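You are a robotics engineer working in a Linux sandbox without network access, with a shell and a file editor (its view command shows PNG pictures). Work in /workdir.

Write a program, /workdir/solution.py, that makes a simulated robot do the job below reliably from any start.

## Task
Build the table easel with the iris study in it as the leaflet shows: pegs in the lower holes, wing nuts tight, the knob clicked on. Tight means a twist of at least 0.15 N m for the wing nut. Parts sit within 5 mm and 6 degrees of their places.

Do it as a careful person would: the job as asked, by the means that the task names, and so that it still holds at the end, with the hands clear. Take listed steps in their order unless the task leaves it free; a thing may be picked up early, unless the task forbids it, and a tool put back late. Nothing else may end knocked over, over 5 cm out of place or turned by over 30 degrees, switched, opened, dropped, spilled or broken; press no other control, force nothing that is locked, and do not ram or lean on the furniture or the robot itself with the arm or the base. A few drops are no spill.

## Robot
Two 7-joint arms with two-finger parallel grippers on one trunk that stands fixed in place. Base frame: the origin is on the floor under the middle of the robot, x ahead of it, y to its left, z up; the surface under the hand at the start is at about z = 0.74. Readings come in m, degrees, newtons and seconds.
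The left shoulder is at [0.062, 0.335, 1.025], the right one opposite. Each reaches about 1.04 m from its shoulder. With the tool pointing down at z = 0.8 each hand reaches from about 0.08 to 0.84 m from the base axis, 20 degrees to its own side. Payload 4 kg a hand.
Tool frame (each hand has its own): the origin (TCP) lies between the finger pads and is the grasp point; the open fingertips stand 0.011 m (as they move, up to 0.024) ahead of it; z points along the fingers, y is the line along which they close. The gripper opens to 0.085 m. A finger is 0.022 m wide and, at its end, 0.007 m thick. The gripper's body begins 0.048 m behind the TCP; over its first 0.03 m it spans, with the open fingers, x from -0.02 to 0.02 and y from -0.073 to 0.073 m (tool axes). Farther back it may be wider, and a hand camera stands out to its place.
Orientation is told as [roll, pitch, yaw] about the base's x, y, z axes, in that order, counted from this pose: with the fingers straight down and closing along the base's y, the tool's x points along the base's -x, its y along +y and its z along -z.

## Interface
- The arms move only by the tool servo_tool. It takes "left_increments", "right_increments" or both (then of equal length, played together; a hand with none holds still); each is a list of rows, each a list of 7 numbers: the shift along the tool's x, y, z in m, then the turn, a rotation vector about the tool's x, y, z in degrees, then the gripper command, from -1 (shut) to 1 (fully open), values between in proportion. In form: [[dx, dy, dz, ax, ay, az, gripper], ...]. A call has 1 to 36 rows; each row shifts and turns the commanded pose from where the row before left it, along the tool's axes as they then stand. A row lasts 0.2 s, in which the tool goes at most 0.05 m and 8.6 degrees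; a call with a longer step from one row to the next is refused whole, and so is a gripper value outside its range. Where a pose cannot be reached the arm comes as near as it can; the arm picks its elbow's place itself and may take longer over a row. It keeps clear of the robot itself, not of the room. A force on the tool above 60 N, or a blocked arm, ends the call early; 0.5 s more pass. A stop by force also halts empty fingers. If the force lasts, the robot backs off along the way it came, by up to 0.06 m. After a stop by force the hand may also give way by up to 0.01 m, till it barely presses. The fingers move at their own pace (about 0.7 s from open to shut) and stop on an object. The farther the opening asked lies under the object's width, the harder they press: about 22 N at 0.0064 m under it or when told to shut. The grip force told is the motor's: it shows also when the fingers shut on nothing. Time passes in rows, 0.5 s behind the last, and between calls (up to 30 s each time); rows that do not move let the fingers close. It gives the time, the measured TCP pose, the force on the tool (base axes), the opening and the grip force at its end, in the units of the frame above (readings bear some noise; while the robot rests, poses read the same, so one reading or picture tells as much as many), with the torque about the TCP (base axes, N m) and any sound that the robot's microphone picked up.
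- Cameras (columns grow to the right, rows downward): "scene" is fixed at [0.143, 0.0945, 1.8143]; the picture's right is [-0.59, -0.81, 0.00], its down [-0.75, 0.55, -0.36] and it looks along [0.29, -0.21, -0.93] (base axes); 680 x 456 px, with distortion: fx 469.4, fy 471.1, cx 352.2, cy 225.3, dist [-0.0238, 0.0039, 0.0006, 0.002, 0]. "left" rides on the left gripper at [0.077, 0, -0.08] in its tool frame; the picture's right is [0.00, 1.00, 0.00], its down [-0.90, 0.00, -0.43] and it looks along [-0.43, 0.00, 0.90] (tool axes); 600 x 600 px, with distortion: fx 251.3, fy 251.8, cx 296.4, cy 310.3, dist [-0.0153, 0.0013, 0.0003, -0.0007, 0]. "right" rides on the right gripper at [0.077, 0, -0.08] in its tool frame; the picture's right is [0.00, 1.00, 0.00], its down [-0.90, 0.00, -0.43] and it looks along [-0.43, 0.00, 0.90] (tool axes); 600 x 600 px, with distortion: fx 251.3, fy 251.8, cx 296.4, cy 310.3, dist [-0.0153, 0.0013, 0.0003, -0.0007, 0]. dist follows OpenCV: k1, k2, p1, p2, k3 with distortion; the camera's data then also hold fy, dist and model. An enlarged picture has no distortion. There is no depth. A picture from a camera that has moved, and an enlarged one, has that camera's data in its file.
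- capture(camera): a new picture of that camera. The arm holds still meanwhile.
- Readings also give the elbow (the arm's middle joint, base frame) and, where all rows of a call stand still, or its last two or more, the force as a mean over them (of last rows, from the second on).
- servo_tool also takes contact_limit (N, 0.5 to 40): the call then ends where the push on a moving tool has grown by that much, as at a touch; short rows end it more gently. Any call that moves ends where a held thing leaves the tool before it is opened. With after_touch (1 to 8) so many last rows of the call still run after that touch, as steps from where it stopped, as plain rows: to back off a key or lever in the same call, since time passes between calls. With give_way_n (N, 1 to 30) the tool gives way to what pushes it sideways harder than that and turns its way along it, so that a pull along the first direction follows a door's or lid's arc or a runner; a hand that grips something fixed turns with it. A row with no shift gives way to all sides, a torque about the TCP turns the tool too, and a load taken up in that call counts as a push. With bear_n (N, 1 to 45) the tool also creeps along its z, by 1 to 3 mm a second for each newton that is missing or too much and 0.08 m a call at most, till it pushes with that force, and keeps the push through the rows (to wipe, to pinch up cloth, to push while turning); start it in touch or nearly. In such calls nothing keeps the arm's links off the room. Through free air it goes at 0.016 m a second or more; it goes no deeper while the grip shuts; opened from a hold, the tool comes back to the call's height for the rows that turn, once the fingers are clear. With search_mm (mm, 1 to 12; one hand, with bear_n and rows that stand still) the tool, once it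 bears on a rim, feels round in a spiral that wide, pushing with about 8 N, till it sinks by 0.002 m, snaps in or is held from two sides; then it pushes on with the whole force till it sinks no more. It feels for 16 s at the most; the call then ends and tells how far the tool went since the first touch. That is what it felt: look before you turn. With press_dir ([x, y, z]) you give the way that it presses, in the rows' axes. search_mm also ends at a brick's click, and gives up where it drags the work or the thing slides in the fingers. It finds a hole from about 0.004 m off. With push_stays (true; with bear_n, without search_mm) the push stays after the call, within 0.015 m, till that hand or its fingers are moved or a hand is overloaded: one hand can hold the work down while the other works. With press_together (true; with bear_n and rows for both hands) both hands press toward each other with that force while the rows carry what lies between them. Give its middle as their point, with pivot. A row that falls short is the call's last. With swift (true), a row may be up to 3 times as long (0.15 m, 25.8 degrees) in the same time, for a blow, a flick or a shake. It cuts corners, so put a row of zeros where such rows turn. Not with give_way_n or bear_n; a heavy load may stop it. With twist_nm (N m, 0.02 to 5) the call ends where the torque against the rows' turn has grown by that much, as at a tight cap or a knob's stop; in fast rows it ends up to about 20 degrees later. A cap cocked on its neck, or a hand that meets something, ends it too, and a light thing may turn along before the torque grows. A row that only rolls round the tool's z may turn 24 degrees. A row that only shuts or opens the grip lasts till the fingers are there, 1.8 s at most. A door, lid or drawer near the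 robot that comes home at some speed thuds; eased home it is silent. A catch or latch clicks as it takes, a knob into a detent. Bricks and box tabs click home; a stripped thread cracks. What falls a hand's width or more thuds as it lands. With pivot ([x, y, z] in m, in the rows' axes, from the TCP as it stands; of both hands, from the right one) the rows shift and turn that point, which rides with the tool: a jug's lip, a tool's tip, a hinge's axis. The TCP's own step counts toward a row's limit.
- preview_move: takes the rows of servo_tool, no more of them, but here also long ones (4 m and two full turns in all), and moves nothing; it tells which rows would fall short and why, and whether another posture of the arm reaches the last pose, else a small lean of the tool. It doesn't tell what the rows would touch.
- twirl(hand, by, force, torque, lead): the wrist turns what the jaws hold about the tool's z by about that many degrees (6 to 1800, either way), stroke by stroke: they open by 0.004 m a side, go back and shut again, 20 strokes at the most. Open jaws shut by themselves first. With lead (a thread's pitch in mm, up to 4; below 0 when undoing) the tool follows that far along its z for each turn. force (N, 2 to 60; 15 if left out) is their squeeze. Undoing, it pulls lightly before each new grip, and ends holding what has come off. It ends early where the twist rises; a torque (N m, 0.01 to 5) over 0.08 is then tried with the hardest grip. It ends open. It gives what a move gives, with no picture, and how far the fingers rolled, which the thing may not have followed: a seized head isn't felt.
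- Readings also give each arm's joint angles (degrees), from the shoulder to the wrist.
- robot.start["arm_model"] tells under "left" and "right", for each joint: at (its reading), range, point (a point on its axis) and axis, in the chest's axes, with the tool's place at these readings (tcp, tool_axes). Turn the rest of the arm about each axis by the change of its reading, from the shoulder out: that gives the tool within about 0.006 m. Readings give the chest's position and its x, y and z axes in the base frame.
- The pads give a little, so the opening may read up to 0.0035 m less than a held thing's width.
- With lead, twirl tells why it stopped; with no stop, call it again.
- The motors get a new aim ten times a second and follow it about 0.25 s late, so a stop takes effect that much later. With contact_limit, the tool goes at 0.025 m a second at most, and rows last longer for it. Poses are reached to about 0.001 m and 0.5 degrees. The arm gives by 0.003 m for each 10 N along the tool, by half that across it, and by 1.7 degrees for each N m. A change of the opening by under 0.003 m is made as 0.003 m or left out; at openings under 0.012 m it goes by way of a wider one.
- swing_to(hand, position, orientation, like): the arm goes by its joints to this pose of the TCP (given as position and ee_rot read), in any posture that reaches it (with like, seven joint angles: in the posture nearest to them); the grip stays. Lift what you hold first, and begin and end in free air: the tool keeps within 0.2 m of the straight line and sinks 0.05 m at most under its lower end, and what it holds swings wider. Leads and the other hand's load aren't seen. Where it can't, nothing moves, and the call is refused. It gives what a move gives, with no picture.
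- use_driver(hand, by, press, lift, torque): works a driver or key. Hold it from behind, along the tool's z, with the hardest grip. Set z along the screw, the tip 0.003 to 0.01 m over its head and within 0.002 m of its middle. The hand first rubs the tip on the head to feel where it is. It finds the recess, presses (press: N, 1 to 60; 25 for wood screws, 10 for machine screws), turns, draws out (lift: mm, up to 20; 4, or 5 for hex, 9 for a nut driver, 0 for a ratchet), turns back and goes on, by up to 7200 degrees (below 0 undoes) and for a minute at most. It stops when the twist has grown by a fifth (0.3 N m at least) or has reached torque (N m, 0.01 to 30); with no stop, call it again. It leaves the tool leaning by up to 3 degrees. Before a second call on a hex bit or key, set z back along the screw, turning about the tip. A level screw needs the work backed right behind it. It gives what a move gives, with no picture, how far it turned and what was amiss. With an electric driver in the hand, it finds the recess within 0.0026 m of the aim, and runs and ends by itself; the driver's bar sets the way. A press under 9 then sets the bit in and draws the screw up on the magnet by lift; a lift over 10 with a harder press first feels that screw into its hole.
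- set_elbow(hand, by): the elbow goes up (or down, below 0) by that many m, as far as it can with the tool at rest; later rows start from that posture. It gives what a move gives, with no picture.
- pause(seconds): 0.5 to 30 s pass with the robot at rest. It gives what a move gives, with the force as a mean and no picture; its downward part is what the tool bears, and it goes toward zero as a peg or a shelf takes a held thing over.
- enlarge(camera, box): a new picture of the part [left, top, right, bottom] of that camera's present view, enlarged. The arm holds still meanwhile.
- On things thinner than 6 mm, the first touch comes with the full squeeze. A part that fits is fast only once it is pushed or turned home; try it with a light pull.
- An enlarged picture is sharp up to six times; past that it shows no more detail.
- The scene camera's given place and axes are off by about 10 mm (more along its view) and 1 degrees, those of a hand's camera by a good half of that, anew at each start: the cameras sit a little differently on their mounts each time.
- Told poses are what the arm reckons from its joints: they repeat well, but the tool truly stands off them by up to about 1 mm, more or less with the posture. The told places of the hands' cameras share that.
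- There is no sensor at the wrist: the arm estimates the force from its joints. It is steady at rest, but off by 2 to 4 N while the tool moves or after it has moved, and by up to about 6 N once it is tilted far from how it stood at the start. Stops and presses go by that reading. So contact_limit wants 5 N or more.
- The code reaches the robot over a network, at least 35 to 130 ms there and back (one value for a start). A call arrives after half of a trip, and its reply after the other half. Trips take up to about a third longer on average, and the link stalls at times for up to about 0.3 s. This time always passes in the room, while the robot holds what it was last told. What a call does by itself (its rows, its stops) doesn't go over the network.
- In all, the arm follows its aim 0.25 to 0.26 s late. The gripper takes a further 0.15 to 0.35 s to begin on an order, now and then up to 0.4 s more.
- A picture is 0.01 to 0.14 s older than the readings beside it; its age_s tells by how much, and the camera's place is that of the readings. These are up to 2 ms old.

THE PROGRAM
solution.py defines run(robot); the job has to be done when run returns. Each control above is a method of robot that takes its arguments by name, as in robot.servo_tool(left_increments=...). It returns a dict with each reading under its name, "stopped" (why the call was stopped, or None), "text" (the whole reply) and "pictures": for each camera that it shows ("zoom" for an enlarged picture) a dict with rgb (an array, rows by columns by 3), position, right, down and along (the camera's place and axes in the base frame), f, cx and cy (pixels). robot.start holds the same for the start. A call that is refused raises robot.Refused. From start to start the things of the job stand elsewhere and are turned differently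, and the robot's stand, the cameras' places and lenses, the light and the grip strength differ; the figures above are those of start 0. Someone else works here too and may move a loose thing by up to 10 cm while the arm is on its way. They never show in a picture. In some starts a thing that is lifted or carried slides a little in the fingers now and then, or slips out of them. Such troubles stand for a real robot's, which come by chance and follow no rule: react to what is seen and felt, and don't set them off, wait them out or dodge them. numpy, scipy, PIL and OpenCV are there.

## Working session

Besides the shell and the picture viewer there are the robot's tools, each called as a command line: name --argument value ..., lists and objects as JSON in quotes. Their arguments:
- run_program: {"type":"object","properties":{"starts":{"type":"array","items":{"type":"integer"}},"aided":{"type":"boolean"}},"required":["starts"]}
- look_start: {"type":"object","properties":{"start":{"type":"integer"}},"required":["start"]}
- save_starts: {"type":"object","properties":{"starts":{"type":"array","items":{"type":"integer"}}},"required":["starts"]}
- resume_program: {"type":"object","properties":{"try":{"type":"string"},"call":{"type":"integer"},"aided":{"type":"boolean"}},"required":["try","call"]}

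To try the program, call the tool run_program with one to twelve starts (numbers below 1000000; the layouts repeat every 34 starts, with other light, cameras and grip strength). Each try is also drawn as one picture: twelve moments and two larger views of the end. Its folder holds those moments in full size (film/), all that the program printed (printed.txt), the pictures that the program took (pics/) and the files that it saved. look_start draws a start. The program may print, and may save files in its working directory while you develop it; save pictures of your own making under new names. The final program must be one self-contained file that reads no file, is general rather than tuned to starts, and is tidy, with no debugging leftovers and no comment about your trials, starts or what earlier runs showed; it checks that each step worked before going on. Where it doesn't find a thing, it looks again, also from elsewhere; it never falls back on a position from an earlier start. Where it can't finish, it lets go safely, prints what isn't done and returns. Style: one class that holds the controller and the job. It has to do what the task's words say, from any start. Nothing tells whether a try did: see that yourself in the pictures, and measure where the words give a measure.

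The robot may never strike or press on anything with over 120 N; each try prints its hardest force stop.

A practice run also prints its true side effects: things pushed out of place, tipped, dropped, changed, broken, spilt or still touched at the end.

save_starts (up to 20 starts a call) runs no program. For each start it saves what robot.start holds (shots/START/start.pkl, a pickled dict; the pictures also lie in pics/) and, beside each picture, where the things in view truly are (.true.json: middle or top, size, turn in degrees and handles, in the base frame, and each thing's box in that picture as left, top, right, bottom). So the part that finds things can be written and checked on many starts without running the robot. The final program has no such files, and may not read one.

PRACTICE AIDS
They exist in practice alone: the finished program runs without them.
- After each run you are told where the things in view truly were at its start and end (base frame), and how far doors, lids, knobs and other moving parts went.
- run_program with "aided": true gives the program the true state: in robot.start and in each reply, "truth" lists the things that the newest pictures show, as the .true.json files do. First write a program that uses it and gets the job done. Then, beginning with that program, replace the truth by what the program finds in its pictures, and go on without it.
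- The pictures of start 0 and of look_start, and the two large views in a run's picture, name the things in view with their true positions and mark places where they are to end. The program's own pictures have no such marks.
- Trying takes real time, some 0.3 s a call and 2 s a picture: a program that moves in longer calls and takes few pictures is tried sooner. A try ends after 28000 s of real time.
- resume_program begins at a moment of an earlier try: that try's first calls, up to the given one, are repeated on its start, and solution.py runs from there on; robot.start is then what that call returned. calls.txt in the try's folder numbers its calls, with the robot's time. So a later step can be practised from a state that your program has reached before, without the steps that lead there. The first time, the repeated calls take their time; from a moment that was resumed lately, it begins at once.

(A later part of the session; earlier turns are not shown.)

run_program --starts '[1,5,9,13,17,21]' --aided true

```text
start 1: the program ran to its end; ended at 529 s after 306 calls; force stops 0; side effects: none; picture: runs/049_start1/film.png
truly, at the start (base frame, m): weighted easel sole middle [0.571, -0.091, 0.754], turned -50.0 degrees; easel foot middle [0.534, -0.295, 0.766], turned -141.0 degrees; easel upright middle [0.498, 0.057, 0.749], turned -57.0 degrees; ledge peg middle [0.487, -0.183, 0.747], turned -22.0 degrees; easel foot middle [0.747, -0.188, 0.766], turned -30.0 degrees; easel upright middle [0.798, -0.235, 0.749], turned -48.0 degrees; ledge peg middle [0.633, -0.25, 0.747], turned -54.0 degrees; picture ledge middle [0.883, -0.347, 0.748], turned 164.0 degrees; top rail middle [0.756, -0.433, 0.746], turned 108.0 degrees;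 easel mast middle [0.471, 0.109, 0.752], turned -136.0 degrees; iris study middle [0.713, 0.032, 0.819], turned -54.0 degrees; picture clamp middle [0.45, -0.098, 0.749], turned -40.0 degrees; brush trough middle [0.412, 0.109, 0.748], turned 46.0 degrees; wing nut middle [0.358, -0.067, 0.746], turned 119.0 degrees; wing nut middle [0.656, -0.031, 0.746], turned 155.0 degrees; mast knob middle [0.294, -0.016, 0.748], turned 111.0 degrees
truly, at the end (base frame, m): weighted easel sole middle [0.571, -0.091, 0.754], turned -50.0 degrees; easel foot middle [0.534, -0.295, 0.766], turned -141.0 degrees; easel upright middle [0.498, 0.057, 0.749], turned -57.0 degrees; ledge peg middle [0.487, -0.183, 0.747], turned -22.0 degrees; easel foot middle [0.747, -0.188, 0.766], turned -30.0 degrees; easel upright middle [0.798, -0.235, 0.749], turned -48.0 degrees; ledge peg middle [0.633, -0.25, 0.747], turned -54.0 degrees; picture ledge middle [0.883, -0.347, 0.748], turned 164.0 degrees; top rail middle [0.756, -0.433, 0.746], turned 108.0 degrees; easel mast middle [0.471, 0.109, 0.752], turned -136.0 degrees; iris study middle [0.713, 0.032, 0.819], turned -54.0 degrees; picture clamp middle [0.45, -0.098, 0.749], turned -40.0 degrees; brush trough middle [0.412, 0.109, 0.748], turned 46.0 degrees; wing nut middle [0.365, -0.071, 0.746], turned 106.0 degrees; wing nut middle [0.663, -0.075, 0.746], turned -144.0 degrees; mast knob middle [0.294, -0.016, 0.748], turned 111.0 degrees
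seemed
[431 #242] GRIP lev 0 lean 15 pitched 1 rolls [0] ok 1 open 34.0
[432 #244]   hold True 181 0.87 slid [-0.35  0.48  0.88] [ 0.86  4.28 -0.9 ] true [ 1.4  -0.11  0.37]
[432 #244] HELD True 34.0
[437 #247]   LOSE nut cycle
[437 #248]   detect right 0.72 [('nut', [0.662, -0.074, 0.746])] cpu 0.56
[439 #250] TROUBLE the nut lies otherwise than it seemed
[444 #251]     swing 3 right [ 14.  61. -25.  50.  22.  73. -84.] -> [ 37.  37.   0.  98.  -5.  59. -15.] off [-0. -0. -1.  0.  1. -0. -0.] 
[444 #252]   verify right 
[450 #256] GRIP lev 0 lean 15 pitched 1 rolls [0] ok 1 open 34.0
[452 #258]   hold True 244 0.76 slid [ 0.72  0.42 -1.48] [-0.19  4.29  0.81] true [ 0.45  1.22 -1.14]
[452 #258] HELD True 34.0
[457 #261]   LOSE nut cycle
[457 #262]   detect right 0.72 [('nut', [0.367, -0.076, 0.746])] cpu 0.61
[458 #264]   verify right 
[465 #269]   verify right 
[472 #272]     call servo_tool ['grip', 'grip', 'set_jaws'] F [ 0.3 -0.4  0.3] stopped in row 1 (right hand): the held thing left the tool; the comma [] []
[473 #273] GRIP lev 1 lean 15 pitched 0 rolls [16, 16] ok 0 open 41.2
[473 #273]   LOSE nut pick
[473 #273] TROUBLE the nut did not come between the fingers
[475 #274]   push <genexpr> left 2.29 F [ 1.8  0.7 -1.2]
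[477 #275]   push <genexpr> left 1.99 F [ 0.   0.1 -1. ]
[477 #276]   detect right 0.72 [('nut', [0.365, -0.078, 0.746])] cpu 0.55
[480 #278]   verify right 
[486 #283]   verify right 
[493 #287] GRIP lev 1 lean 30 pitched 0 rolls [16, 16] ok 1 open 32.8
[495 #288]     call servo_tool ['cycle', 'pick', 'run_through'] F [ 0.6 -0.2  1.1] stopped in row 4 (right hand): the held thing left the tool; the comma [] []
[495 #288]   LOSE nut feel_load
[495 #288] TROUBLE the nut slipped out of the fingers
[499 #292]   detect right 0.72 [('nut', [0.368, -0.074, 0.746])] cpu 0.52
[504 #293]     swing 2 right [36. 48. -4. 81.  2. 81. -4.] -> [ -2.  25.  -2.  86.   1.  83. -77.] off [ 1.  0.  1.  0. -0.  0.  0.] 
[509 #294]     swing 2 right [ -1.  25.  -1.  86.   1.  84. -76.] -> [ -40.    2.    0.   92.    0.   86. -150.] off [ 6. -0.  7.  0. -0. -0.  0.] 
[512 #296]   verify left 
[519 #300] GRIP lev 0 lean 0 pitched 1 rolls [0] ok 1 open 34.0
[520 #302]   hold True 214 0.88 slid [ 0.62 -0.25 -0.95] [ 0.63 -7.35  1.21] true [-0.03  0.11 -1.26]
[520 #302] HELD True 34.0
[525 #305]   LOSE nut cycle
Not done: foot, foot, upright, upright, peg, peg, trough, ledge, rail, nut, nut, mast, study, clamp, knob.
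[529 #306] END cpu 50.75 wall 541.15 MB 326

start 5: the program crashed; ended at 106 s after 41 calls; force stops 0; side effects: none; picture: runs/049_start5/film.png
truly, at the start (base frame, m): weighted easel sole middle [0.643, -0.028, 0.754], turned -45.0 degrees; easel foot middle [0.493, 0.057, 0.766], turned -43.0 degrees; easel upright middle [0.508, 0.136, 0.749], turned -45.0 degrees; ledge peg middle [0.434, -0.096, 0.747], turned -16.0 degrees; easel foot middle [0.787, 0.013, 0.766], turned 77.0 degrees; easel upright middle [0.79, -0.162, 0.749], turned -44.0 degrees; ledge peg middle [0.509, -0.134, 0.747], turned -46.0 degrees; picture ledge middle [0.997, -0.3, 0.748], turned 150.0 degrees; top rail middle [0.768, -0.35, 0.746], turned -13.0 degrees; easel mast middle [0.497, 0.188, 0.752], turned -139.0 degrees; iris study middle [0.692, 0.164, 0.819], turned -27.0 degrees; picture clamp middle [0.594, -0.095, 0.749], turned -100.0 degrees; brush trough middle [0.375, 0.138, 0.748], turned -132.0 degrees; wing nut middle [0.535, -0.043, 0.746], turned 8.0 degrees; wing nut middle [0.701, -0.185, 0.746], turned 133.0 degrees; mast knob middle [0.388, -0.004, 0.748], turned -155.0 degrees
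truly, at the end (base frame, m): weighted easel sole middle [0.643, -0.028, 0.754], turned -45.0 degrees; easel foot middle [0.493, 0.057, 0.766], turned -43.0 degrees; easel upright middle [0.508, 0.136, 0.749], turned -45.0 degrees; ledge peg middle [0.434, -0.096, 0.747], turned -16.0 degrees; easel foot middle [0.787, 0.013, 0.766], turned 77.0 degrees; easel upright middle [0.79, -0.162, 0.749], turned -44.0 degrees; ledge peg middle [0.509, -0.134, 0.747], turned -46.0 degrees; picture ledge middle [0.997, -0.3, 0.748], turned 150.0 degrees; top rail middle [0.768, -0.35, 0.746], turned -13.0 degrees; easel mast middle [0.497, 0.188, 0.752], turned -139.0 degrees; iris study middle [0.692, 0.164, 0.819], turned -27.0 degrees; picture clamp middle [0.594, -0.095, 0.749], turned -100.0 degrees; brush trough middle [0.375, 0.138, 0.748], turned -132.0 degrees; wing nut middle [0.499, 0.003, 0.746], turned 11.0 degrees; wing nut middle [0.701, -0.185, 0.746], turned 133.0 degrees; mast knob middle [0.388, -0.004, 0.748], turned -155.0 degrees
92 0.9
[37 #19] survey done; missing [] mounts [ -0.45  -0.71 -10.5    0.36  -0.14  -0.44] [ 5.06 -0.87  0.34 -0.52  0.21  0.45]
[37 #19] site [ 0.59 -0.05] -45.0 done 0 cpu 13.67
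[70 #21]   verify right 
[76 #25] GRIP lev 0 lean 15 pitched 0 rolls [0] ok 0 open 40.8
[76 #25]   LOSE nut pick
[76 #25] TROUBLE the nut did not come between the fingers
[80 #28]   detect right 0.72 [('nut', [0.501, 0.001, 0.746])] cpu 0.52
[92 #30]     swing 3 left [-80.  12. -78.  90.  12.  87. 116.] -> [37. 45.  0. 80.  0. 55. 43.] off [-1. -0. -1.  0.  1. -0. -1.] 
[92 #31]   verify left 
[99 #35] GRIP lev 1 lean 0 pitched 1 rolls [0] ok 1 open 34.0
[101 #37]   hold True 207 0.85 slid [-0.16  0.14  0.14] [ 0.37  7.48 -0.72] true [ 1.02 -1.28 -0.32]
[101 #37] HELD True 34.0
[106 #40]   LOSE nut cycle
[106 #41]   detect left 0.72 [('nut', [0.499, 0.003, 0.746])] cpu 0.57
solution.py:3376: RuntimeWarning: invalid value encountered in arccos
  _,m,T=min(c,key=lambda e:e[0]); s.lean=round(np.degrees(np.arccos(-T[2,2]))); s.rolls=[]; s.variant=rng.random()<.5; p.shunned=[]
Traceback (most recent call last):
  File "solution.py", line 3395, in build
    if p.pose is not None and not s.cycle(p,rng): s.cycle(s.parts[21-s.number(p)],rng)
                                  ~~~~~~~^^^^^^^
  File "solution.py", line 3376, in cycle
    _,m,T=min(c,key=lambda e:e[0]); s.lean=round(np.degrees(np.arccos(-T[2,2]))); s.rolls=[]; s.variant=rng.random()<.5; p.shunned=[]
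                                           ~~~~~^^^^^^^^^^^^^^^^^^^^^^^^^^^^^^^^
ValueError: cannot convert float NaN to integer
Traceback (most recent call last):
  File "solution.py", line 3125, in run
    builder.build()
    ~~~~~~~~~~~~~^^
  File "solution.py", line 3401, in build
    except Exception: s.bug()
                      ~~~~~^^
  File "solution.py", line 3395, in build
    if p.pose is not None and not s.cycle(p,rng): s.cycle(s.parts[21-s.number(p)],rng)
                                  ~~~~~~~^^^^^^^
  File "solution.py", line 3376, in cycle
    _,m,T=min(c,key=lambda e:e[0]); s.lean=round(np.degrees(np.arccos(-T[2,2]))); s.rolls=[]; s.variant=rng.random()<.5; p.shunned=[]
                                           ~~~~~^^^^^^^^^^^^^^^^^^^^^^^^^^^^^^^^
ValueError: cannot convert float NaN to integer

start 9: the program crashed; ended at 34 s after 19 calls; force stops 0; side effects: none; picture: runs/049_start9/film.png
truly, at the start (base frame, m): weighted easel sole middle [0.709, 0.031, 0.754], turned -44.0 degrees; easel foot middle [0.611, 0.167, 0.766], turned -49.0 degrees; easel upright middle [0.579, 0.207, 0.749], turned -45.0 degrees; ledge peg middle [0.601, 0.033, 0.747], turned -52.0 degrees; easel foot middle [0.88, -0.027, 0.766], turned -49.0 degrees; easel upright middle [0.855, -0.125, 0.749], turned -45.0 degrees; ledge peg middle [0.716, -0.171, 0.747], turned -27.0 degrees; picture ledge middle [0.905, -0.206, 0.748], turned 19.0 degrees; top rail middle [0.772, -0.288, 0.746], turned 130.0 degrees; easel mast middle [0.539, 0.221, 0.752], turned -131.0 degrees; iris study middle [0.752, 0.229, 0.819], turned -68.0 degrees; picture clamp middle [0.479, 0.054, 0.749], turned 144.0 degrees; brush trough middle [0.447,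 0.217, 0.748], turned 42.0 degrees; wing nut middle [0.649, -0.042, 0.746], turned -51.0 degrees; wing nut middle [0.386, 0.066, 0.746], turned 108.0 degrees; mast knob middle [0.622, 0.367, 0.748], turned 88.0 degrees
truly, at the end (base frame, m): weighted easel sole middle [0.709, 0.031, 0.754], turned -44.0 degrees; easel foot middle [0.611, 0.167, 0.766], turned -49.0 degrees; easel upright middle [0.579, 0.207, 0.749], turned -45.0 degrees; ledge peg middle [0.601, 0.033, 0.747], turned -52.0 degrees; easel foot middle [0.88, -0.027, 0.766], turned -49.0 degrees; easel upright middle [0.855, -0.125, 0.749], turned -45.0 degrees; ledge peg middle [0.716, -0.171, 0.747], turned -27.0 degrees; picture ledge middle [0.905, -0.206, 0.748], turned 19.0 degrees; top rail middle [0.772, -0.288, 0.746], turned 130.0 degrees; easel mast middle [0.539, 0.221, 0.752], turned -131.0 degrees; iris study middle [0.752, 0.229, 0.819], turned -68.0 degrees; picture clamp middle [0.479, 0.054, 0.749], turned 144.0 degrees; brush trough middle [0.447, 0.217, 0.748], turned 42.0 degrees; wing nut middle [0.649, -0.042, 0.746], turned -51.0 degrees; wing nut middle [0.386, 0.066, 0.746], turned 108.0 degrees; mast knob middle [0.622, 0.367, 0.748], turned 88.0 degrees
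pright sight_in
[34 #19]   LOSE peg sight_in
[34 #19]   LOSE peg sight_in
[34 #19]   LOSE trough sight_in
[34 #19]   LOSE ledge sight_in
[34 #19]   LOSE rail sight_in
[34 #19]   LOSE nut sight_in
[34 #19]   LOSE nut sight_in
[34 #19]   LOSE mast sight_in
[34 #19]   LOSE study sight_in
[34 #19]   LOSE clamp sight_in
[34 #19]   detect scene 0.75 [('sole', [0.709, 0.029, 0.754]), ('foot', [0.611, 0.166, 0.766]), ('foot', [0.88, -0.029, 0.766]), ('upright', [0.58, 0.207, 0.749]), ('upright', [0.854, -0.126, 0.749]), ('peg', [0.715, -0.173, 0.747]), ('peg', [0.601, 0.032, 0.747]), ('trough', [0.448, 0.217, 0.748]), ('ledge', [0.904, -0.209, 0.748]), ('rail', [0.771, -0.29, 0.746]), ('nut', [0.649, -0.043, 0.746]), ('nut', [0.386, 0.067, 0.746]), ('mast', [0.541, 0.222, 0.752]), ('study', [0.754, 0.228, 0.82]), ('clamp', [0.478, 0.054, 0.749])] cpu 13.77
[34 #19] calibrate 6104 0.9 0.82
[34 #19]   LOSE sole sight_in
[34 #19]   LOSE foot sight_in
[34 #19]   LOSE foot sight_in
[34 #19]   LOSE upright sight_in
[34 #19]   LOSE upright sight_in
[34 #19]   LOSE peg sight_in
[34 #19]   LOSE peg sight_in
[34 #19]   LOSE trough sight_in
[34 #19]   LOSE ledge sight_in
[34 #19]   LOSE rail sight_in
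[34 #19]   LOSE nut sight_in
[34 #19]   LOSE nut sight_in
[34 #19]   LOSE mast sight_in
[34 #19]   LOSE study sight_in
[34 #19]   LOSE clamp sight_in
[34 #19] survey done; missing ['sole', 'foot', 'foot', 'upright', 'upright', 'peg', 'peg', 'trough', 'ledge', 'rail', 'nut', 'nut', 'mast', 'study', 'clamp', 'knob'] mounts [0. 0. 0. 0. 0. 0.] [0. 0. 0. 0. 0. 0.]
Traceback (most recent call last):
  File "solution.py", line 3125, in run
    builder.build()
    ~~~~~~~~~~~~~^^
  File "solution.py", line 3388, in build
    s.spent[0]=1; s.survey(); s.choose_site(); t0=time.time()
                  ~~~~~~~~^^
  File "solution.py", line 3198, in survey
    try: s.tb(super().survey)
         ~~~~^^^^^^^^^^^^^^^^
  File "solution.py", line 3313, in tb
    try: return f(*a)
                ~^^^^
  File "solution.py", line 2229, in survey
    self.sight_in(overview, tiles, views)
    ~~~~~~~~~~~~~^^^^^^^^^^^^^^^^^^^^^^^^
  File "solution.py", line 2211, in sight_in
    raise Trouble('the views of the parts do not agree')
<run_path>.Trouble: the views of the parts do not agree

start 13: the program ran to its end; ended at 456 s after 284 calls; force stops 0; side effects: none; picture: runs/049_start13/film.png
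truly, at the start (base frame, m): weighted easel sole middle [0.621, -0.005, 0.754], turned -81.0 degrees; easel foot middle [0.54, 0.168, 0.766], turned -50.0 degrees; easel upright middle [0.452, 0.152, 0.749], turned -45.0 degrees; ledge peg middle [0.47, -0.066, 0.747], turned -48.0 degrees; easel foot middle [0.733, -0.093, 0.766], turned -40.0 degrees; easel upright middle [0.788, -0.133, 0.749], turned -57.0 degrees; ledge peg middle [0.512, -0.094, 0.747], turned -35.0 degrees; picture ledge middle [0.834, -0.286, 0.748], turned -140.0 degrees; top rail middle [0.692, -0.223, 0.746], turned -45.0 degrees; easel mast middle [0.442, 0.21, 0.752], turned -139.0 degrees; iris study middle [0.691, 0.174, 0.819], turned -27.0 degrees; picture clamp middle [0.292, 0.102, 0.749], turned 3.0 degrees; brush trough middle [0.402, 0.242, 0.748], turned 45.0 degrees; wing nut middle [0.751, 0.042, 0.746], turned 55.0 degrees; wing nut middle [0.695, -0.319, 0.746], turned 177.0 degrees; mast knob middle [0.43, 0.04, 0.748], turned -142.0 degrees
truly, at the end (base frame, m): weighted easel sole middle [0.621, -0.005, 0.754], turned -81.0 degrees; easel foot middle [0.54, 0.168, 0.766], turned -50.0 degrees; easel upright middle [0.452, 0.152, 0.749], turned -45.0 degrees; ledge peg middle [0.47, -0.066, 0.747], turned -48.0 degrees; easel foot middle [0.733, -0.093, 0.766], turned -40.0 degrees; easel upright middle [0.788, -0.133, 0.749], turned -57.0 degrees; ledge peg middle [0.512, -0.094, 0.747], turned -35.0 degrees; picture ledge middle [0.834, -0.286, 0.748], turned -140.0 degrees; top rail middle [0.692, -0.223, 0.746], turned -45.0 degrees; easel mast middle [0.442, 0.21, 0.752], turned -139.0 degrees; iris study middle [0.691, 0.174, 0.819], turned -27.0 degrees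; picture clamp middle [0.292, 0.102, 0.749], turned 3.0 degrees; brush trough middle [0.402, 0.242, 0.748], turned 45.0 degrees; wing nut middle [0.749, 0.039, 0.746], turned 38.0 degrees; wing nut middle [0.731, -0.334, 0.749], turned 158.0 degrees; mast knob middle [0.43, 0.04, 0.748], turned -142.0 degrees
   verify right 
[354 #214]   verify right 
[360 #218] GRIP lev 1 lean 15 pitched 0 rolls [-15, 17] ok 0 open 41.7
[360 #218]   LOSE nut pick
[360 #218] TROUBLE the nut did not come between the fingers
[365 #221]   detect right 0.72 [] cpu 0.31
[368 #223]   detect scene 0.72 [] cpu 0.54
[377 #228]   detect right 0.72 [] cpu 0.33
[377 #228]   detect right 0.66 [('nut', [0.69, -0.313, 0.746])] cpu 0.75
[377 #228] NO GRASP
[381 #230]   verify right 
[387 #234] GRIP lev 1 lean 15 pitched 1 rolls [0] ok 1 open 33.9
[389 #236]   hold True 168 0.8 slid [-0.33  0.13 -0.56] [-0.19  2.22  0.19] true [ 0.65  2.26 -0.43]
[389 #236] HELD True 33.9
[394 #239]   LOSE nut cycle
[394 #240]   detect right 0.72 [('nut', [0.692, -0.312, 0.746])] cpu 0.38
[394 #240] NO GRASP
[396 #242]   verify right 
[402 #246] GRIP lev 1 lean 15 pitched 1 rolls [0] ok 1 open 33.9
[404 #248]   hold True 227 0.81 slid [-0.31  0.06 -0.45] [-0.16  2.72  0.63] true [-0.25  2.37  0.2 ]
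[404 #248] HELD True 33.9
[409 #251]   LOSE nut cycle
[409 #252]   detect right 0.72 [('nut', [0.69, -0.314, 0.746])] cpu 0.46
[409 #252] NO GRASP
[411 #254]   verify right 
[416 #257]     call servo_tool ['grip', 'grip', 'set_jaws'] F [0.3 1.9 3.3] stopped in row 1 (right hand): the held thing left the tool; the comma [] []
[417 #258] GRIP lev 0 lean 30 pitched 0 rolls [-15] ok 0 open 41.7
[417 #258]   LOSE nut pick
[417 #258] TROUBLE the nut did not come between the fingers
[419 #259]   push <genexpr> left 2.83 F [0.1 2.5 1.4]
[422 #260]   push <genexpr> left 2.93 F [1.7 0.8 1.3]
[422 #261]   detect right 0.72 [('nut', [0.69, -0.338, 0.749])] cpu 0.53
[425 #263]   verify right 
[431 #266] GRIP lev 1 lean 0 pitched 1 rolls [0] ok 1 open 12.9
[432 #268]   hold True 132 0.69 slid [-0.86  0.11 -0.3 ] [ 0.1  -0.34 -0.  ] true [ 0.44  1.34 -0.18]
[432 #268] HELD True 12.9
[437 #271]   LOSE nut cycle
[437 #272]   detect right 0.72 [('nut', [0.709, -0.336, 0.749])] cpu 0.42
[440 #274]   verify right 
[445 #277] GRIP lev 1 lean 0 pitched 1 rolls [0] ok 1 open 12.9
[446 #279]   hold True 134 0.63 slid [-0.89  0.18 -0.52] [ 0.33 -0.19  0.  ] true [ 1.27  1.23 -0.4 ]
[446 #279] HELD True 12.9
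[452 #282]   LOSE nut cycle
[452 #283]   detect right 0.72 [('nut', [0.731, -0.334, 0.749])] cpu 0.45
[452 #283] NO GRASP
[452 #283] NO GRASP
[452 #283] NO GRASP
[452 #283] NO GRASP
Not done: sole, foot, foot, upright, upright, peg, peg, trough, ledge, rail, nut, nut, mast, study, clamp, knob.
[456 #284] END cpu 80.73 wall 546.48 MB 341

start 17: the program crashed; ended at 332 s after 180 calls; force stops 0; side effects: none; picture: runs/049_start17/film.png
truly, at the start (base frame, m): weighted easel sole middle [0.498, -0.179, 0.754], turned -4.0 degrees; easel foot middle [0.52, 0.031, 0.766], turned -100.0 degrees; easel upright middle [0.539, 0.092, 0.749], turned -88.0 degrees; ledge peg middle [0.339, 0.035, 0.747], turned -55.0 degrees; easel foot middle [0.485, -0.255, 0.766], turned -97.0 degrees; easel upright middle [0.506, -0.337, 0.749], turned -90.0 degrees; ledge peg middle [0.43, -0.102, 0.747], turned -113.0 degrees; picture ledge middle [0.501, -0.421, 0.748], turned 162.0 degrees; top rail middle [0.364, -0.343, 0.746], turned -91.0 degrees; easel mast middle [0.549, 0.152, 0.752], turned -179.0 degrees; iris study middle [0.509, -0.069, 0.819], turned -116.0 degrees; picture clamp middle [0.331, -0.13, 0.749], turned 28.0 degrees; brush trough middle [0.586, 0.201, 0.748], turned 4.0 degrees; wing nut middle [0.346, 0.103, 0.746], turned 108.0 degrees; wing nut middle [0.294, -0.258, 0.746], turned -145.0 degrees; mast knob middle [0.403, -0.043, 0.748], turned -151.0 degrees
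truly, at the end (base frame, m): weighted easel sole middle [0.498, -0.179, 0.754], turned -4.0 degrees; easel foot middle [0.52, 0.031, 0.766], turned -100.0 degrees; easel upright middle [0.539, 0.092, 0.749], turned -88.0 degrees; ledge peg middle [0.339, 0.035, 0.747], turned -55.0 degrees; easel foot middle [0.485, -0.255, 0.766], turned -97.0 degrees; easel upright middle [0.506, -0.337, 0.749], turned -90.0 degrees; ledge peg middle [0.43, -0.102, 0.747], turned -113.0 degrees; picture ledge middle [0.501, -0.421, 0.748], turned 162.0 degrees; top rail middle [0.364, -0.343, 0.746], turned -91.0 degrees; easel mast middle [0.549, 0.152, 0.752], turned -179.0 degrees; iris study middle [0.509, -0.069, 0.819], turned -116.0 degrees; picture clamp middle [0.331, -0.13, 0.749], turned 28.0 degrees; brush trough middle [0.586, 0.201, 0.748], turned 4.0 degrees; wing nut middle [0.352, 0.112, 0.746], turned 116.0 degrees; wing nut middle [0.288, -0.252, 0.746], turned -127.0 degrees; mast knob middle [0.403, -0.043, 0.748], turned -151.0 degrees
#142] HELD True 34.0
[280 #145]   LOSE nut cycle
[280 #146]   detect right 0.72 [('nut', [0.292, -0.255, 0.746])] cpu 0.5
[290 #149] TROUBLE the nut lies otherwise than it seemed
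[305 #160] GRIP lev 1 lean 15 pitched 0 rolls [-16, -16] ok 1 open 34.0
[306 #162]   hold True 181 0.65 slid [-2.06 -0.3   1.75] [-3.37 33.82 -5.49] true [0.19 0.39 0.27]
[306 #162] HELD True 34.0
[311 #165]   LOSE nut cycle
[311 #166]   detect left 0.72 [('nut', [0.294, -0.253, 0.746])] cpu 0.6
[327 #176]     call servo_tool ['grip', 'grip', 'set_jaws'] F [-0.5 -0.3  0.8] stopped in row 1 (left hand): the held thing left the tool; the comman [] []
[328 #177] GRIP lev 1 lean 15 pitched 0 rolls [17, -16] ok 0 open 40.8
[328 #177]   LOSE nut pick
[328 #177] TROUBLE the nut did not come between the fingers
[332 #180]   detect left 0.72 [('nut', [0.289, -0.251, 0.746])] cpu 0.57
solution.py:3376: RuntimeWarning: invalid value encountered in arccos
  _,m,T=min(c,key=lambda e:e[0]); s.lean=round(np.degrees(np.arccos(-T[2,2]))); s.rolls=[]; s.variant=rng.random()<.5; p.shunned=[]
Traceback (most recent call last):
  File "solution.py", line 3395, in build
    if p.pose is not None and not s.cycle(p,rng): s.cycle(s.parts[21-s.number(p)],rng)
                                  ~~~~~~~^^^^^^^
  File "solution.py", line 3376, in cycle
    _,m,T=min(c,key=lambda e:e[0]); s.lean=round(np.degrees(np.arccos(-T[2,2]))); s.rolls=[]; s.variant=rng.random()<.5; p.shunned=[]
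                                           ~~~~~^^^^^^^^^^^^^^^^^^^^^^^^^^^^^^^^
ValueError: cannot convert float NaN to integer
Traceback (most recent call last):
  File "solution.py", line 3125, in run
    builder.build()
    ~~~~~~~~~~~~~^^
  File "solution.py", line 3401, in build
    except Exception: s.bug()
                      ~~~~~^^
  File "solution.py", line 3395, in build
    if p.pose is not None and not s.cycle(p,rng): s.cycle(s.parts[21-s.number(p)],rng)
                                  ~~~~~~~^^^^^^^
  File "solution.py", line 3376, in cycle
    _,m,T=min(c,key=lambda e:e[0]); s.lean=round(np.degrees(np.arccos(-T[2,2]))); s.rolls=[]; s.variant=rng.random()<.5; p.shunned=[]
                                           ~~~~~^^^^^^^^^^^^^^^^^^^^^^^^^^^^^^^^
ValueError: cannot convert float NaN to integer

start 21: the program crashed; ended at 162 s after 84 calls; force stops 0; side effects: none; picture: runs/049_start21/film.png
truly, at the start (base frame, m): weighted easel sole middle [0.665, -0.061, 0.754], turned -48.0 degrees; easel foot middle [0.54, 0.035, 0.766], turned -45.0 degrees; easel upright middle [0.506, 0.073, 0.749], turned -46.0 degrees; ledge peg middle [0.451, -0.12, 0.747], turned -77.0 degrees; easel foot middle [0.75, -0.228, 0.766], turned -50.0 degrees; easel upright middle [0.808, -0.234, 0.749], turned -45.0 degrees; ledge peg middle [0.545, -0.194, 0.747], turned -12.0 degrees; picture ledge middle [0.88, -0.343, 0.748], turned -46.0 degrees; top rail middle [0.699, -0.341, 0.746], turned -46.0 degrees; easel mast middle [0.475, 0.107, 0.752], turned -139.0 degrees; iris study middle [0.729, 0.011, 0.819], turned -33.0 degrees; picture clamp middle [0.656, -0.196, 0.749], turned 48.0 degrees; brush trough middle [0.437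, 0.136, 0.748], turned 45.0 degrees; wing nut middle [0.531, -0.05, 0.746], turned 3.0 degrees; wing nut middle [0.628, -0.364, 0.746], turned 95.0 degrees; mast knob middle [0.34, -0.012, 0.748], turned 95.0 degrees
truly, at the end (base frame, m): weighted easel sole middle [0.665, -0.061, 0.754], turned -48.0 degrees; easel foot middle [0.54, 0.035, 0.766], turned -45.0 degrees; easel upright middle [0.506, 0.073, 0.749], turned -46.0 degrees; ledge peg middle [0.451, -0.12, 0.747], turned -77.0 degrees; easel foot middle [0.75, -0.228, 0.766], turned -50.0 degrees; easel upright middle [0.808, -0.234, 0.749], turned -45.0 degrees; ledge peg middle [0.545, -0.194, 0.747], turned -12.0 degrees; picture ledge middle [0.88, -0.343, 0.748], turned -46.0 degrees; top rail middle [0.699, -0.341, 0.746], turned -46.0 degrees; easel mast middle [0.475, 0.107, 0.752], turned -139.0 degrees; iris study middle [0.729, 0.011, 0.819], turned -33.0 degrees; picture clamp middle [0.656, -0.196, 0.749], turned 48.0 degrees; brush trough middle [0.437, 0.136, 0.748], turned 45.0 degrees; wing nut middle [0.538, -0.013, 0.746], turned -4.0 degrees; wing nut middle [0.628, -0.364, 0.746], turned 95.0 degrees; mast knob middle [0.34, -0.012, 0.748], turned 95.0 degrees
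FF ['pick', 'grip', 'grip', 'set_jaws'] 5.4 0.27 F [-2.3 -2.2  9.1] [ 49.6  79.    3.8  23.4  15.8 100.2  41.7] time: 142.9
[145 #74]     OFF ['pick', 'grip', 'grip', 'set_jaws'] 5.34 0.27 F [ 0.3 -0.5  1.1] [ 49.6  78.9   3.8  23.5  15.8 100.2  41.6] time: 144.7
[145 #74] GRIP lev 1 lean 30 pitched 0 rolls [16, 16] ok 0 open 40.6
[145 #74]   LOSE nut pick
[145 #74] TROUBLE the nut did not come between the fingers
[146 #75]     OFF ['<genexpr>', 'push', 'push', 'go'] 4.76 0.41 F [ 0.  -1.6  0.1] [ 49.6  77.1   4.1  23.7  16.3 102.   42.4] time: 146.5
[146 #75]   push <genexpr> left 4.76 F [ 0.  -1.6  0.1]
[149 #77]   detect left 0.72 [] cpu 0.36
[153 #79]   detect scene 0.72 [] cpu 0.53
[162 #84]   detect left 0.72 [('nut', [0.539, -0.013, 0.746])] cpu 0.64
[162 #84] NO GRASP
solution.py:3376: RuntimeWarning: invalid value encountered in arccos
  _,m,T=min(c,key=lambda e:e[0]); s.lean=round(np.degrees(np.arccos(-T[2,2]))); s.rolls=[]; s.variant=rng.random()<.5; p.shunned=[]
Traceback (most recent call last):
  File "solution.py", line 3395, in build
    if p.pose is not None and not s.cycle(p,rng): s.cycle(s.parts[21-s.number(p)],rng)
                                                  ~~~~~~~^^^^^^^^^^^^^^^^^^^^^^^^^^^^^
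  File "solution.py", line 3376, in cycle
    _,m,T=min(c,key=lambda e:e[0]); s.lean=round(np.degrees(np.arccos(-T[2,2]))); s.rolls=[]; s.variant=rng.random()<.5; p.shunned=[]
                                           ~~~~~^^^^^^^^^^^^^^^^^^^^^^^^^^^^^^^^
ValueError: cannot convert float NaN to integer
Traceback (most recent call last):
  File "solution.py", line 3125, in run
    builder.build()
    ~~~~~~~~~~~~~^^
  File "solution.py", line 3401, in build
    except Exception: s.bug()
                      ~~~~~^^
  File "solution.py", line 3395, in build
    if p.pose is not None and not s.cycle(p,rng): s.cycle(s.parts[21-s.number(p)],rng)
                                                  ~~~~~~~^^^^^^^^^^^^^^^^^^^^^^^^^^^^^
  File "solution.py", line 3376, in cycle
    _,m,T=min(c,key=lambda e:e[0]); s.lean=round(np.degrees(np.arccos(-T[2,2]))); s.rolls=[]; s.variant=rng.random()<.5; p.shunned=[]
                                           ~~~~~^^^^^^^^^^^^^^^^^^^^^^^^^^^^^^^^
ValueError: cannot convert float NaN to integer
```

```bash
cd /workdir; grep -h "GRIP\|slipped\|tipped" runs/049_start*/printed.txt | sed 's/^[^]]*] //' | awk '/GRIP/{if(l)print l; l=$0; next}{l=l" | "$0}END{print l}' | sort -k7,7 -k3,3 -k5,5n | grep -v "open 1[23]" | awk '{ $1=""; print }' | cut -c1-100; grep -n "calibrate" runs/049_start9/printed.txt
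```

```text
 lev 0 lean 0 pitched 0 rolls [-15] ok 1 open 33.3
 lev 0 lean 0 pitched 0 rolls [-16] ok 1 open 33.2
 lev 0 lean 0 pitched 0 rolls [17] ok 1 open 33.2
 lev 0 lean 0 pitched 0 rolls [17] ok 1 open 33.3
 lev 0 lean 15 pitched 0 rolls [-16] ok 0 open 40.8
 lev 0 lean 15 pitched 0 rolls [0] ok 0 open 40.8
 lev 0 lean 15 pitched 0 rolls [0] ok 1 open 33.9
 lev 0 lean 15 pitched 0 rolls [4] ok 1 open 33.9
 lev 0 lean 15 pitched 0 rolls [4] ok 1 open 34.0
 lev 0 lean 30 pitched 0 rolls [-15] ok 0 open 41.7
 lev 1 lean 0 pitched 0 rolls [16, 17] ok 1 open 33.1
 lev 1 lean 0 pitched 0 rolls [17, 17] ok 1 open 33.3
 lev 1 lean 15 pitched 0 rolls [-15, 16] ok 1 open 33.3
 lev 1 lean 15 pitched 0 rolls [-15, 17] ok 0 open 41.7
 lev 1 lean 15 pitched 0 rolls [-16, -16] ok 1 open 34.0
 lev 1 lean 15 pitched 0 rolls [-16, 15] ok 0 open 40.7
 lev 1 lean 15 pitched 0 rolls [-18, -17] ok 0 open 41.1
 lev 1 lean 15 pitched 0 rolls [0, 0] ok 1 open 34.0
 lev 1 lean 15 pitched 0 rolls [0, 1] ok 1 open 34.0
 lev 1 lean 15 pitched 0 rolls [0, 1] ok 1 open 34.0
 lev 1 lean 15 pitched 0 rolls [1, 2] ok 1 open 33.9
 lev 1 lean 15 pitched 0 rolls [15, -18] ok 0 open 41.6
 lev 1 lean 15 pitched 0 rolls [16, 16] ok 0 open 41.2
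 lev 1 lean 15 pitched 0 rolls [16, 16] ok 0 open 41.2
 lev 1 lean 15 pitched 0 rolls [17, -15] ok 0 open 41.1
 lev 1 lean 15 pitched 0 rolls [17, -16] ok 0 open 40.8
 lev 1 lean 15 pitched 0 rolls [17, 0] ok 1 open 34.0
 lev 1 lean 15 pitched 0 rolls [18, 18] ok 1 open 33.6
 lev 1 lean 30 pitched 0 rolls [-15, 16] ok 1 open 33.6
 lev 1 lean 30 pitched 0 rolls [-17, -10] ok 1 open 33.3
 lev 1 lean 30 pitched 0 rolls [-17, -17] ok 1 open 32.8 | TROUBLE the nut slipped out of the finger
 lev 1 lean 30 pitched 0 rolls [16, 16] ok 0 open 40.6
 lev 1 lean 30 pitched 0 rolls [16, 16] ok 1 open 32.8 | TROUBLE the nut slipped out of the fingers
 lev 0 lean 0 pitched 1 rolls [0] ok 1 open 33.9
 lev 0 lean 0 pitched 1 rolls [0] ok 1 open 34.0
 lev 0 lean 0 pitched 1 rolls [0] ok 1 open 34.0
 lev 0 lean 0 pitched 1 rolls [0] ok 1 open 34.0
 lev 0 lean 15 pitched 1 rolls [0] ok 1 open 33.9
 lev 0 lean 15 pitched 1 rolls [0] ok 1 open 34.0
 lev 0 lean 15 pitched 1 rolls [0] ok 1 open 34.0
 lev 0 lean 15 pitched 1 rolls [0] ok 1 open 34.0
 lev 0 lean 30 pitched 1 rolls [0] ok 1 open 34.0
 lev 1 lean 0 pitched 1 rolls [0] ok 1 open 34.0
 lev 1 lean 0 pitched 1 rolls [0] ok 1 open 34.0
 lev 1 lean 0 pitched 1 rolls [0] ok 1 open 34.0
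 lev 1 lean 0 pitched 1 rolls [0] ok 1 open 34.0
 lev 1 lean 15 pitched 1 rolls [0] ok 1 open 33.9
 lev 1 lean 15 pitched 1 rolls [0] ok 1 open 33.9
 lev 1 lean 15 pitched 1 rolls [0] ok 1 open 34.0
 lev 1 lean 15 pitched 1 rolls [0] ok 1 open 34.0
 lev 1 lean 30 pitched 1 rolls [0] ok 1 open 33.9
 lev 1 lean 30 pitched 1 rolls [0] ok 1 open 33.9
3:[34 #19] calibrate 3398 0.95 0.9
13:[34 #19] calibrate 6090 0.9 0.81
14:[34 #19] calibrate 6102 0.9 0.81
31:[34 #19] calibrate 6104 0.9 0.81
32:[34 #19] calibrate 6102 0.9 0.81
49:[34 #19] calibrate 6104 0.9 0.82
```

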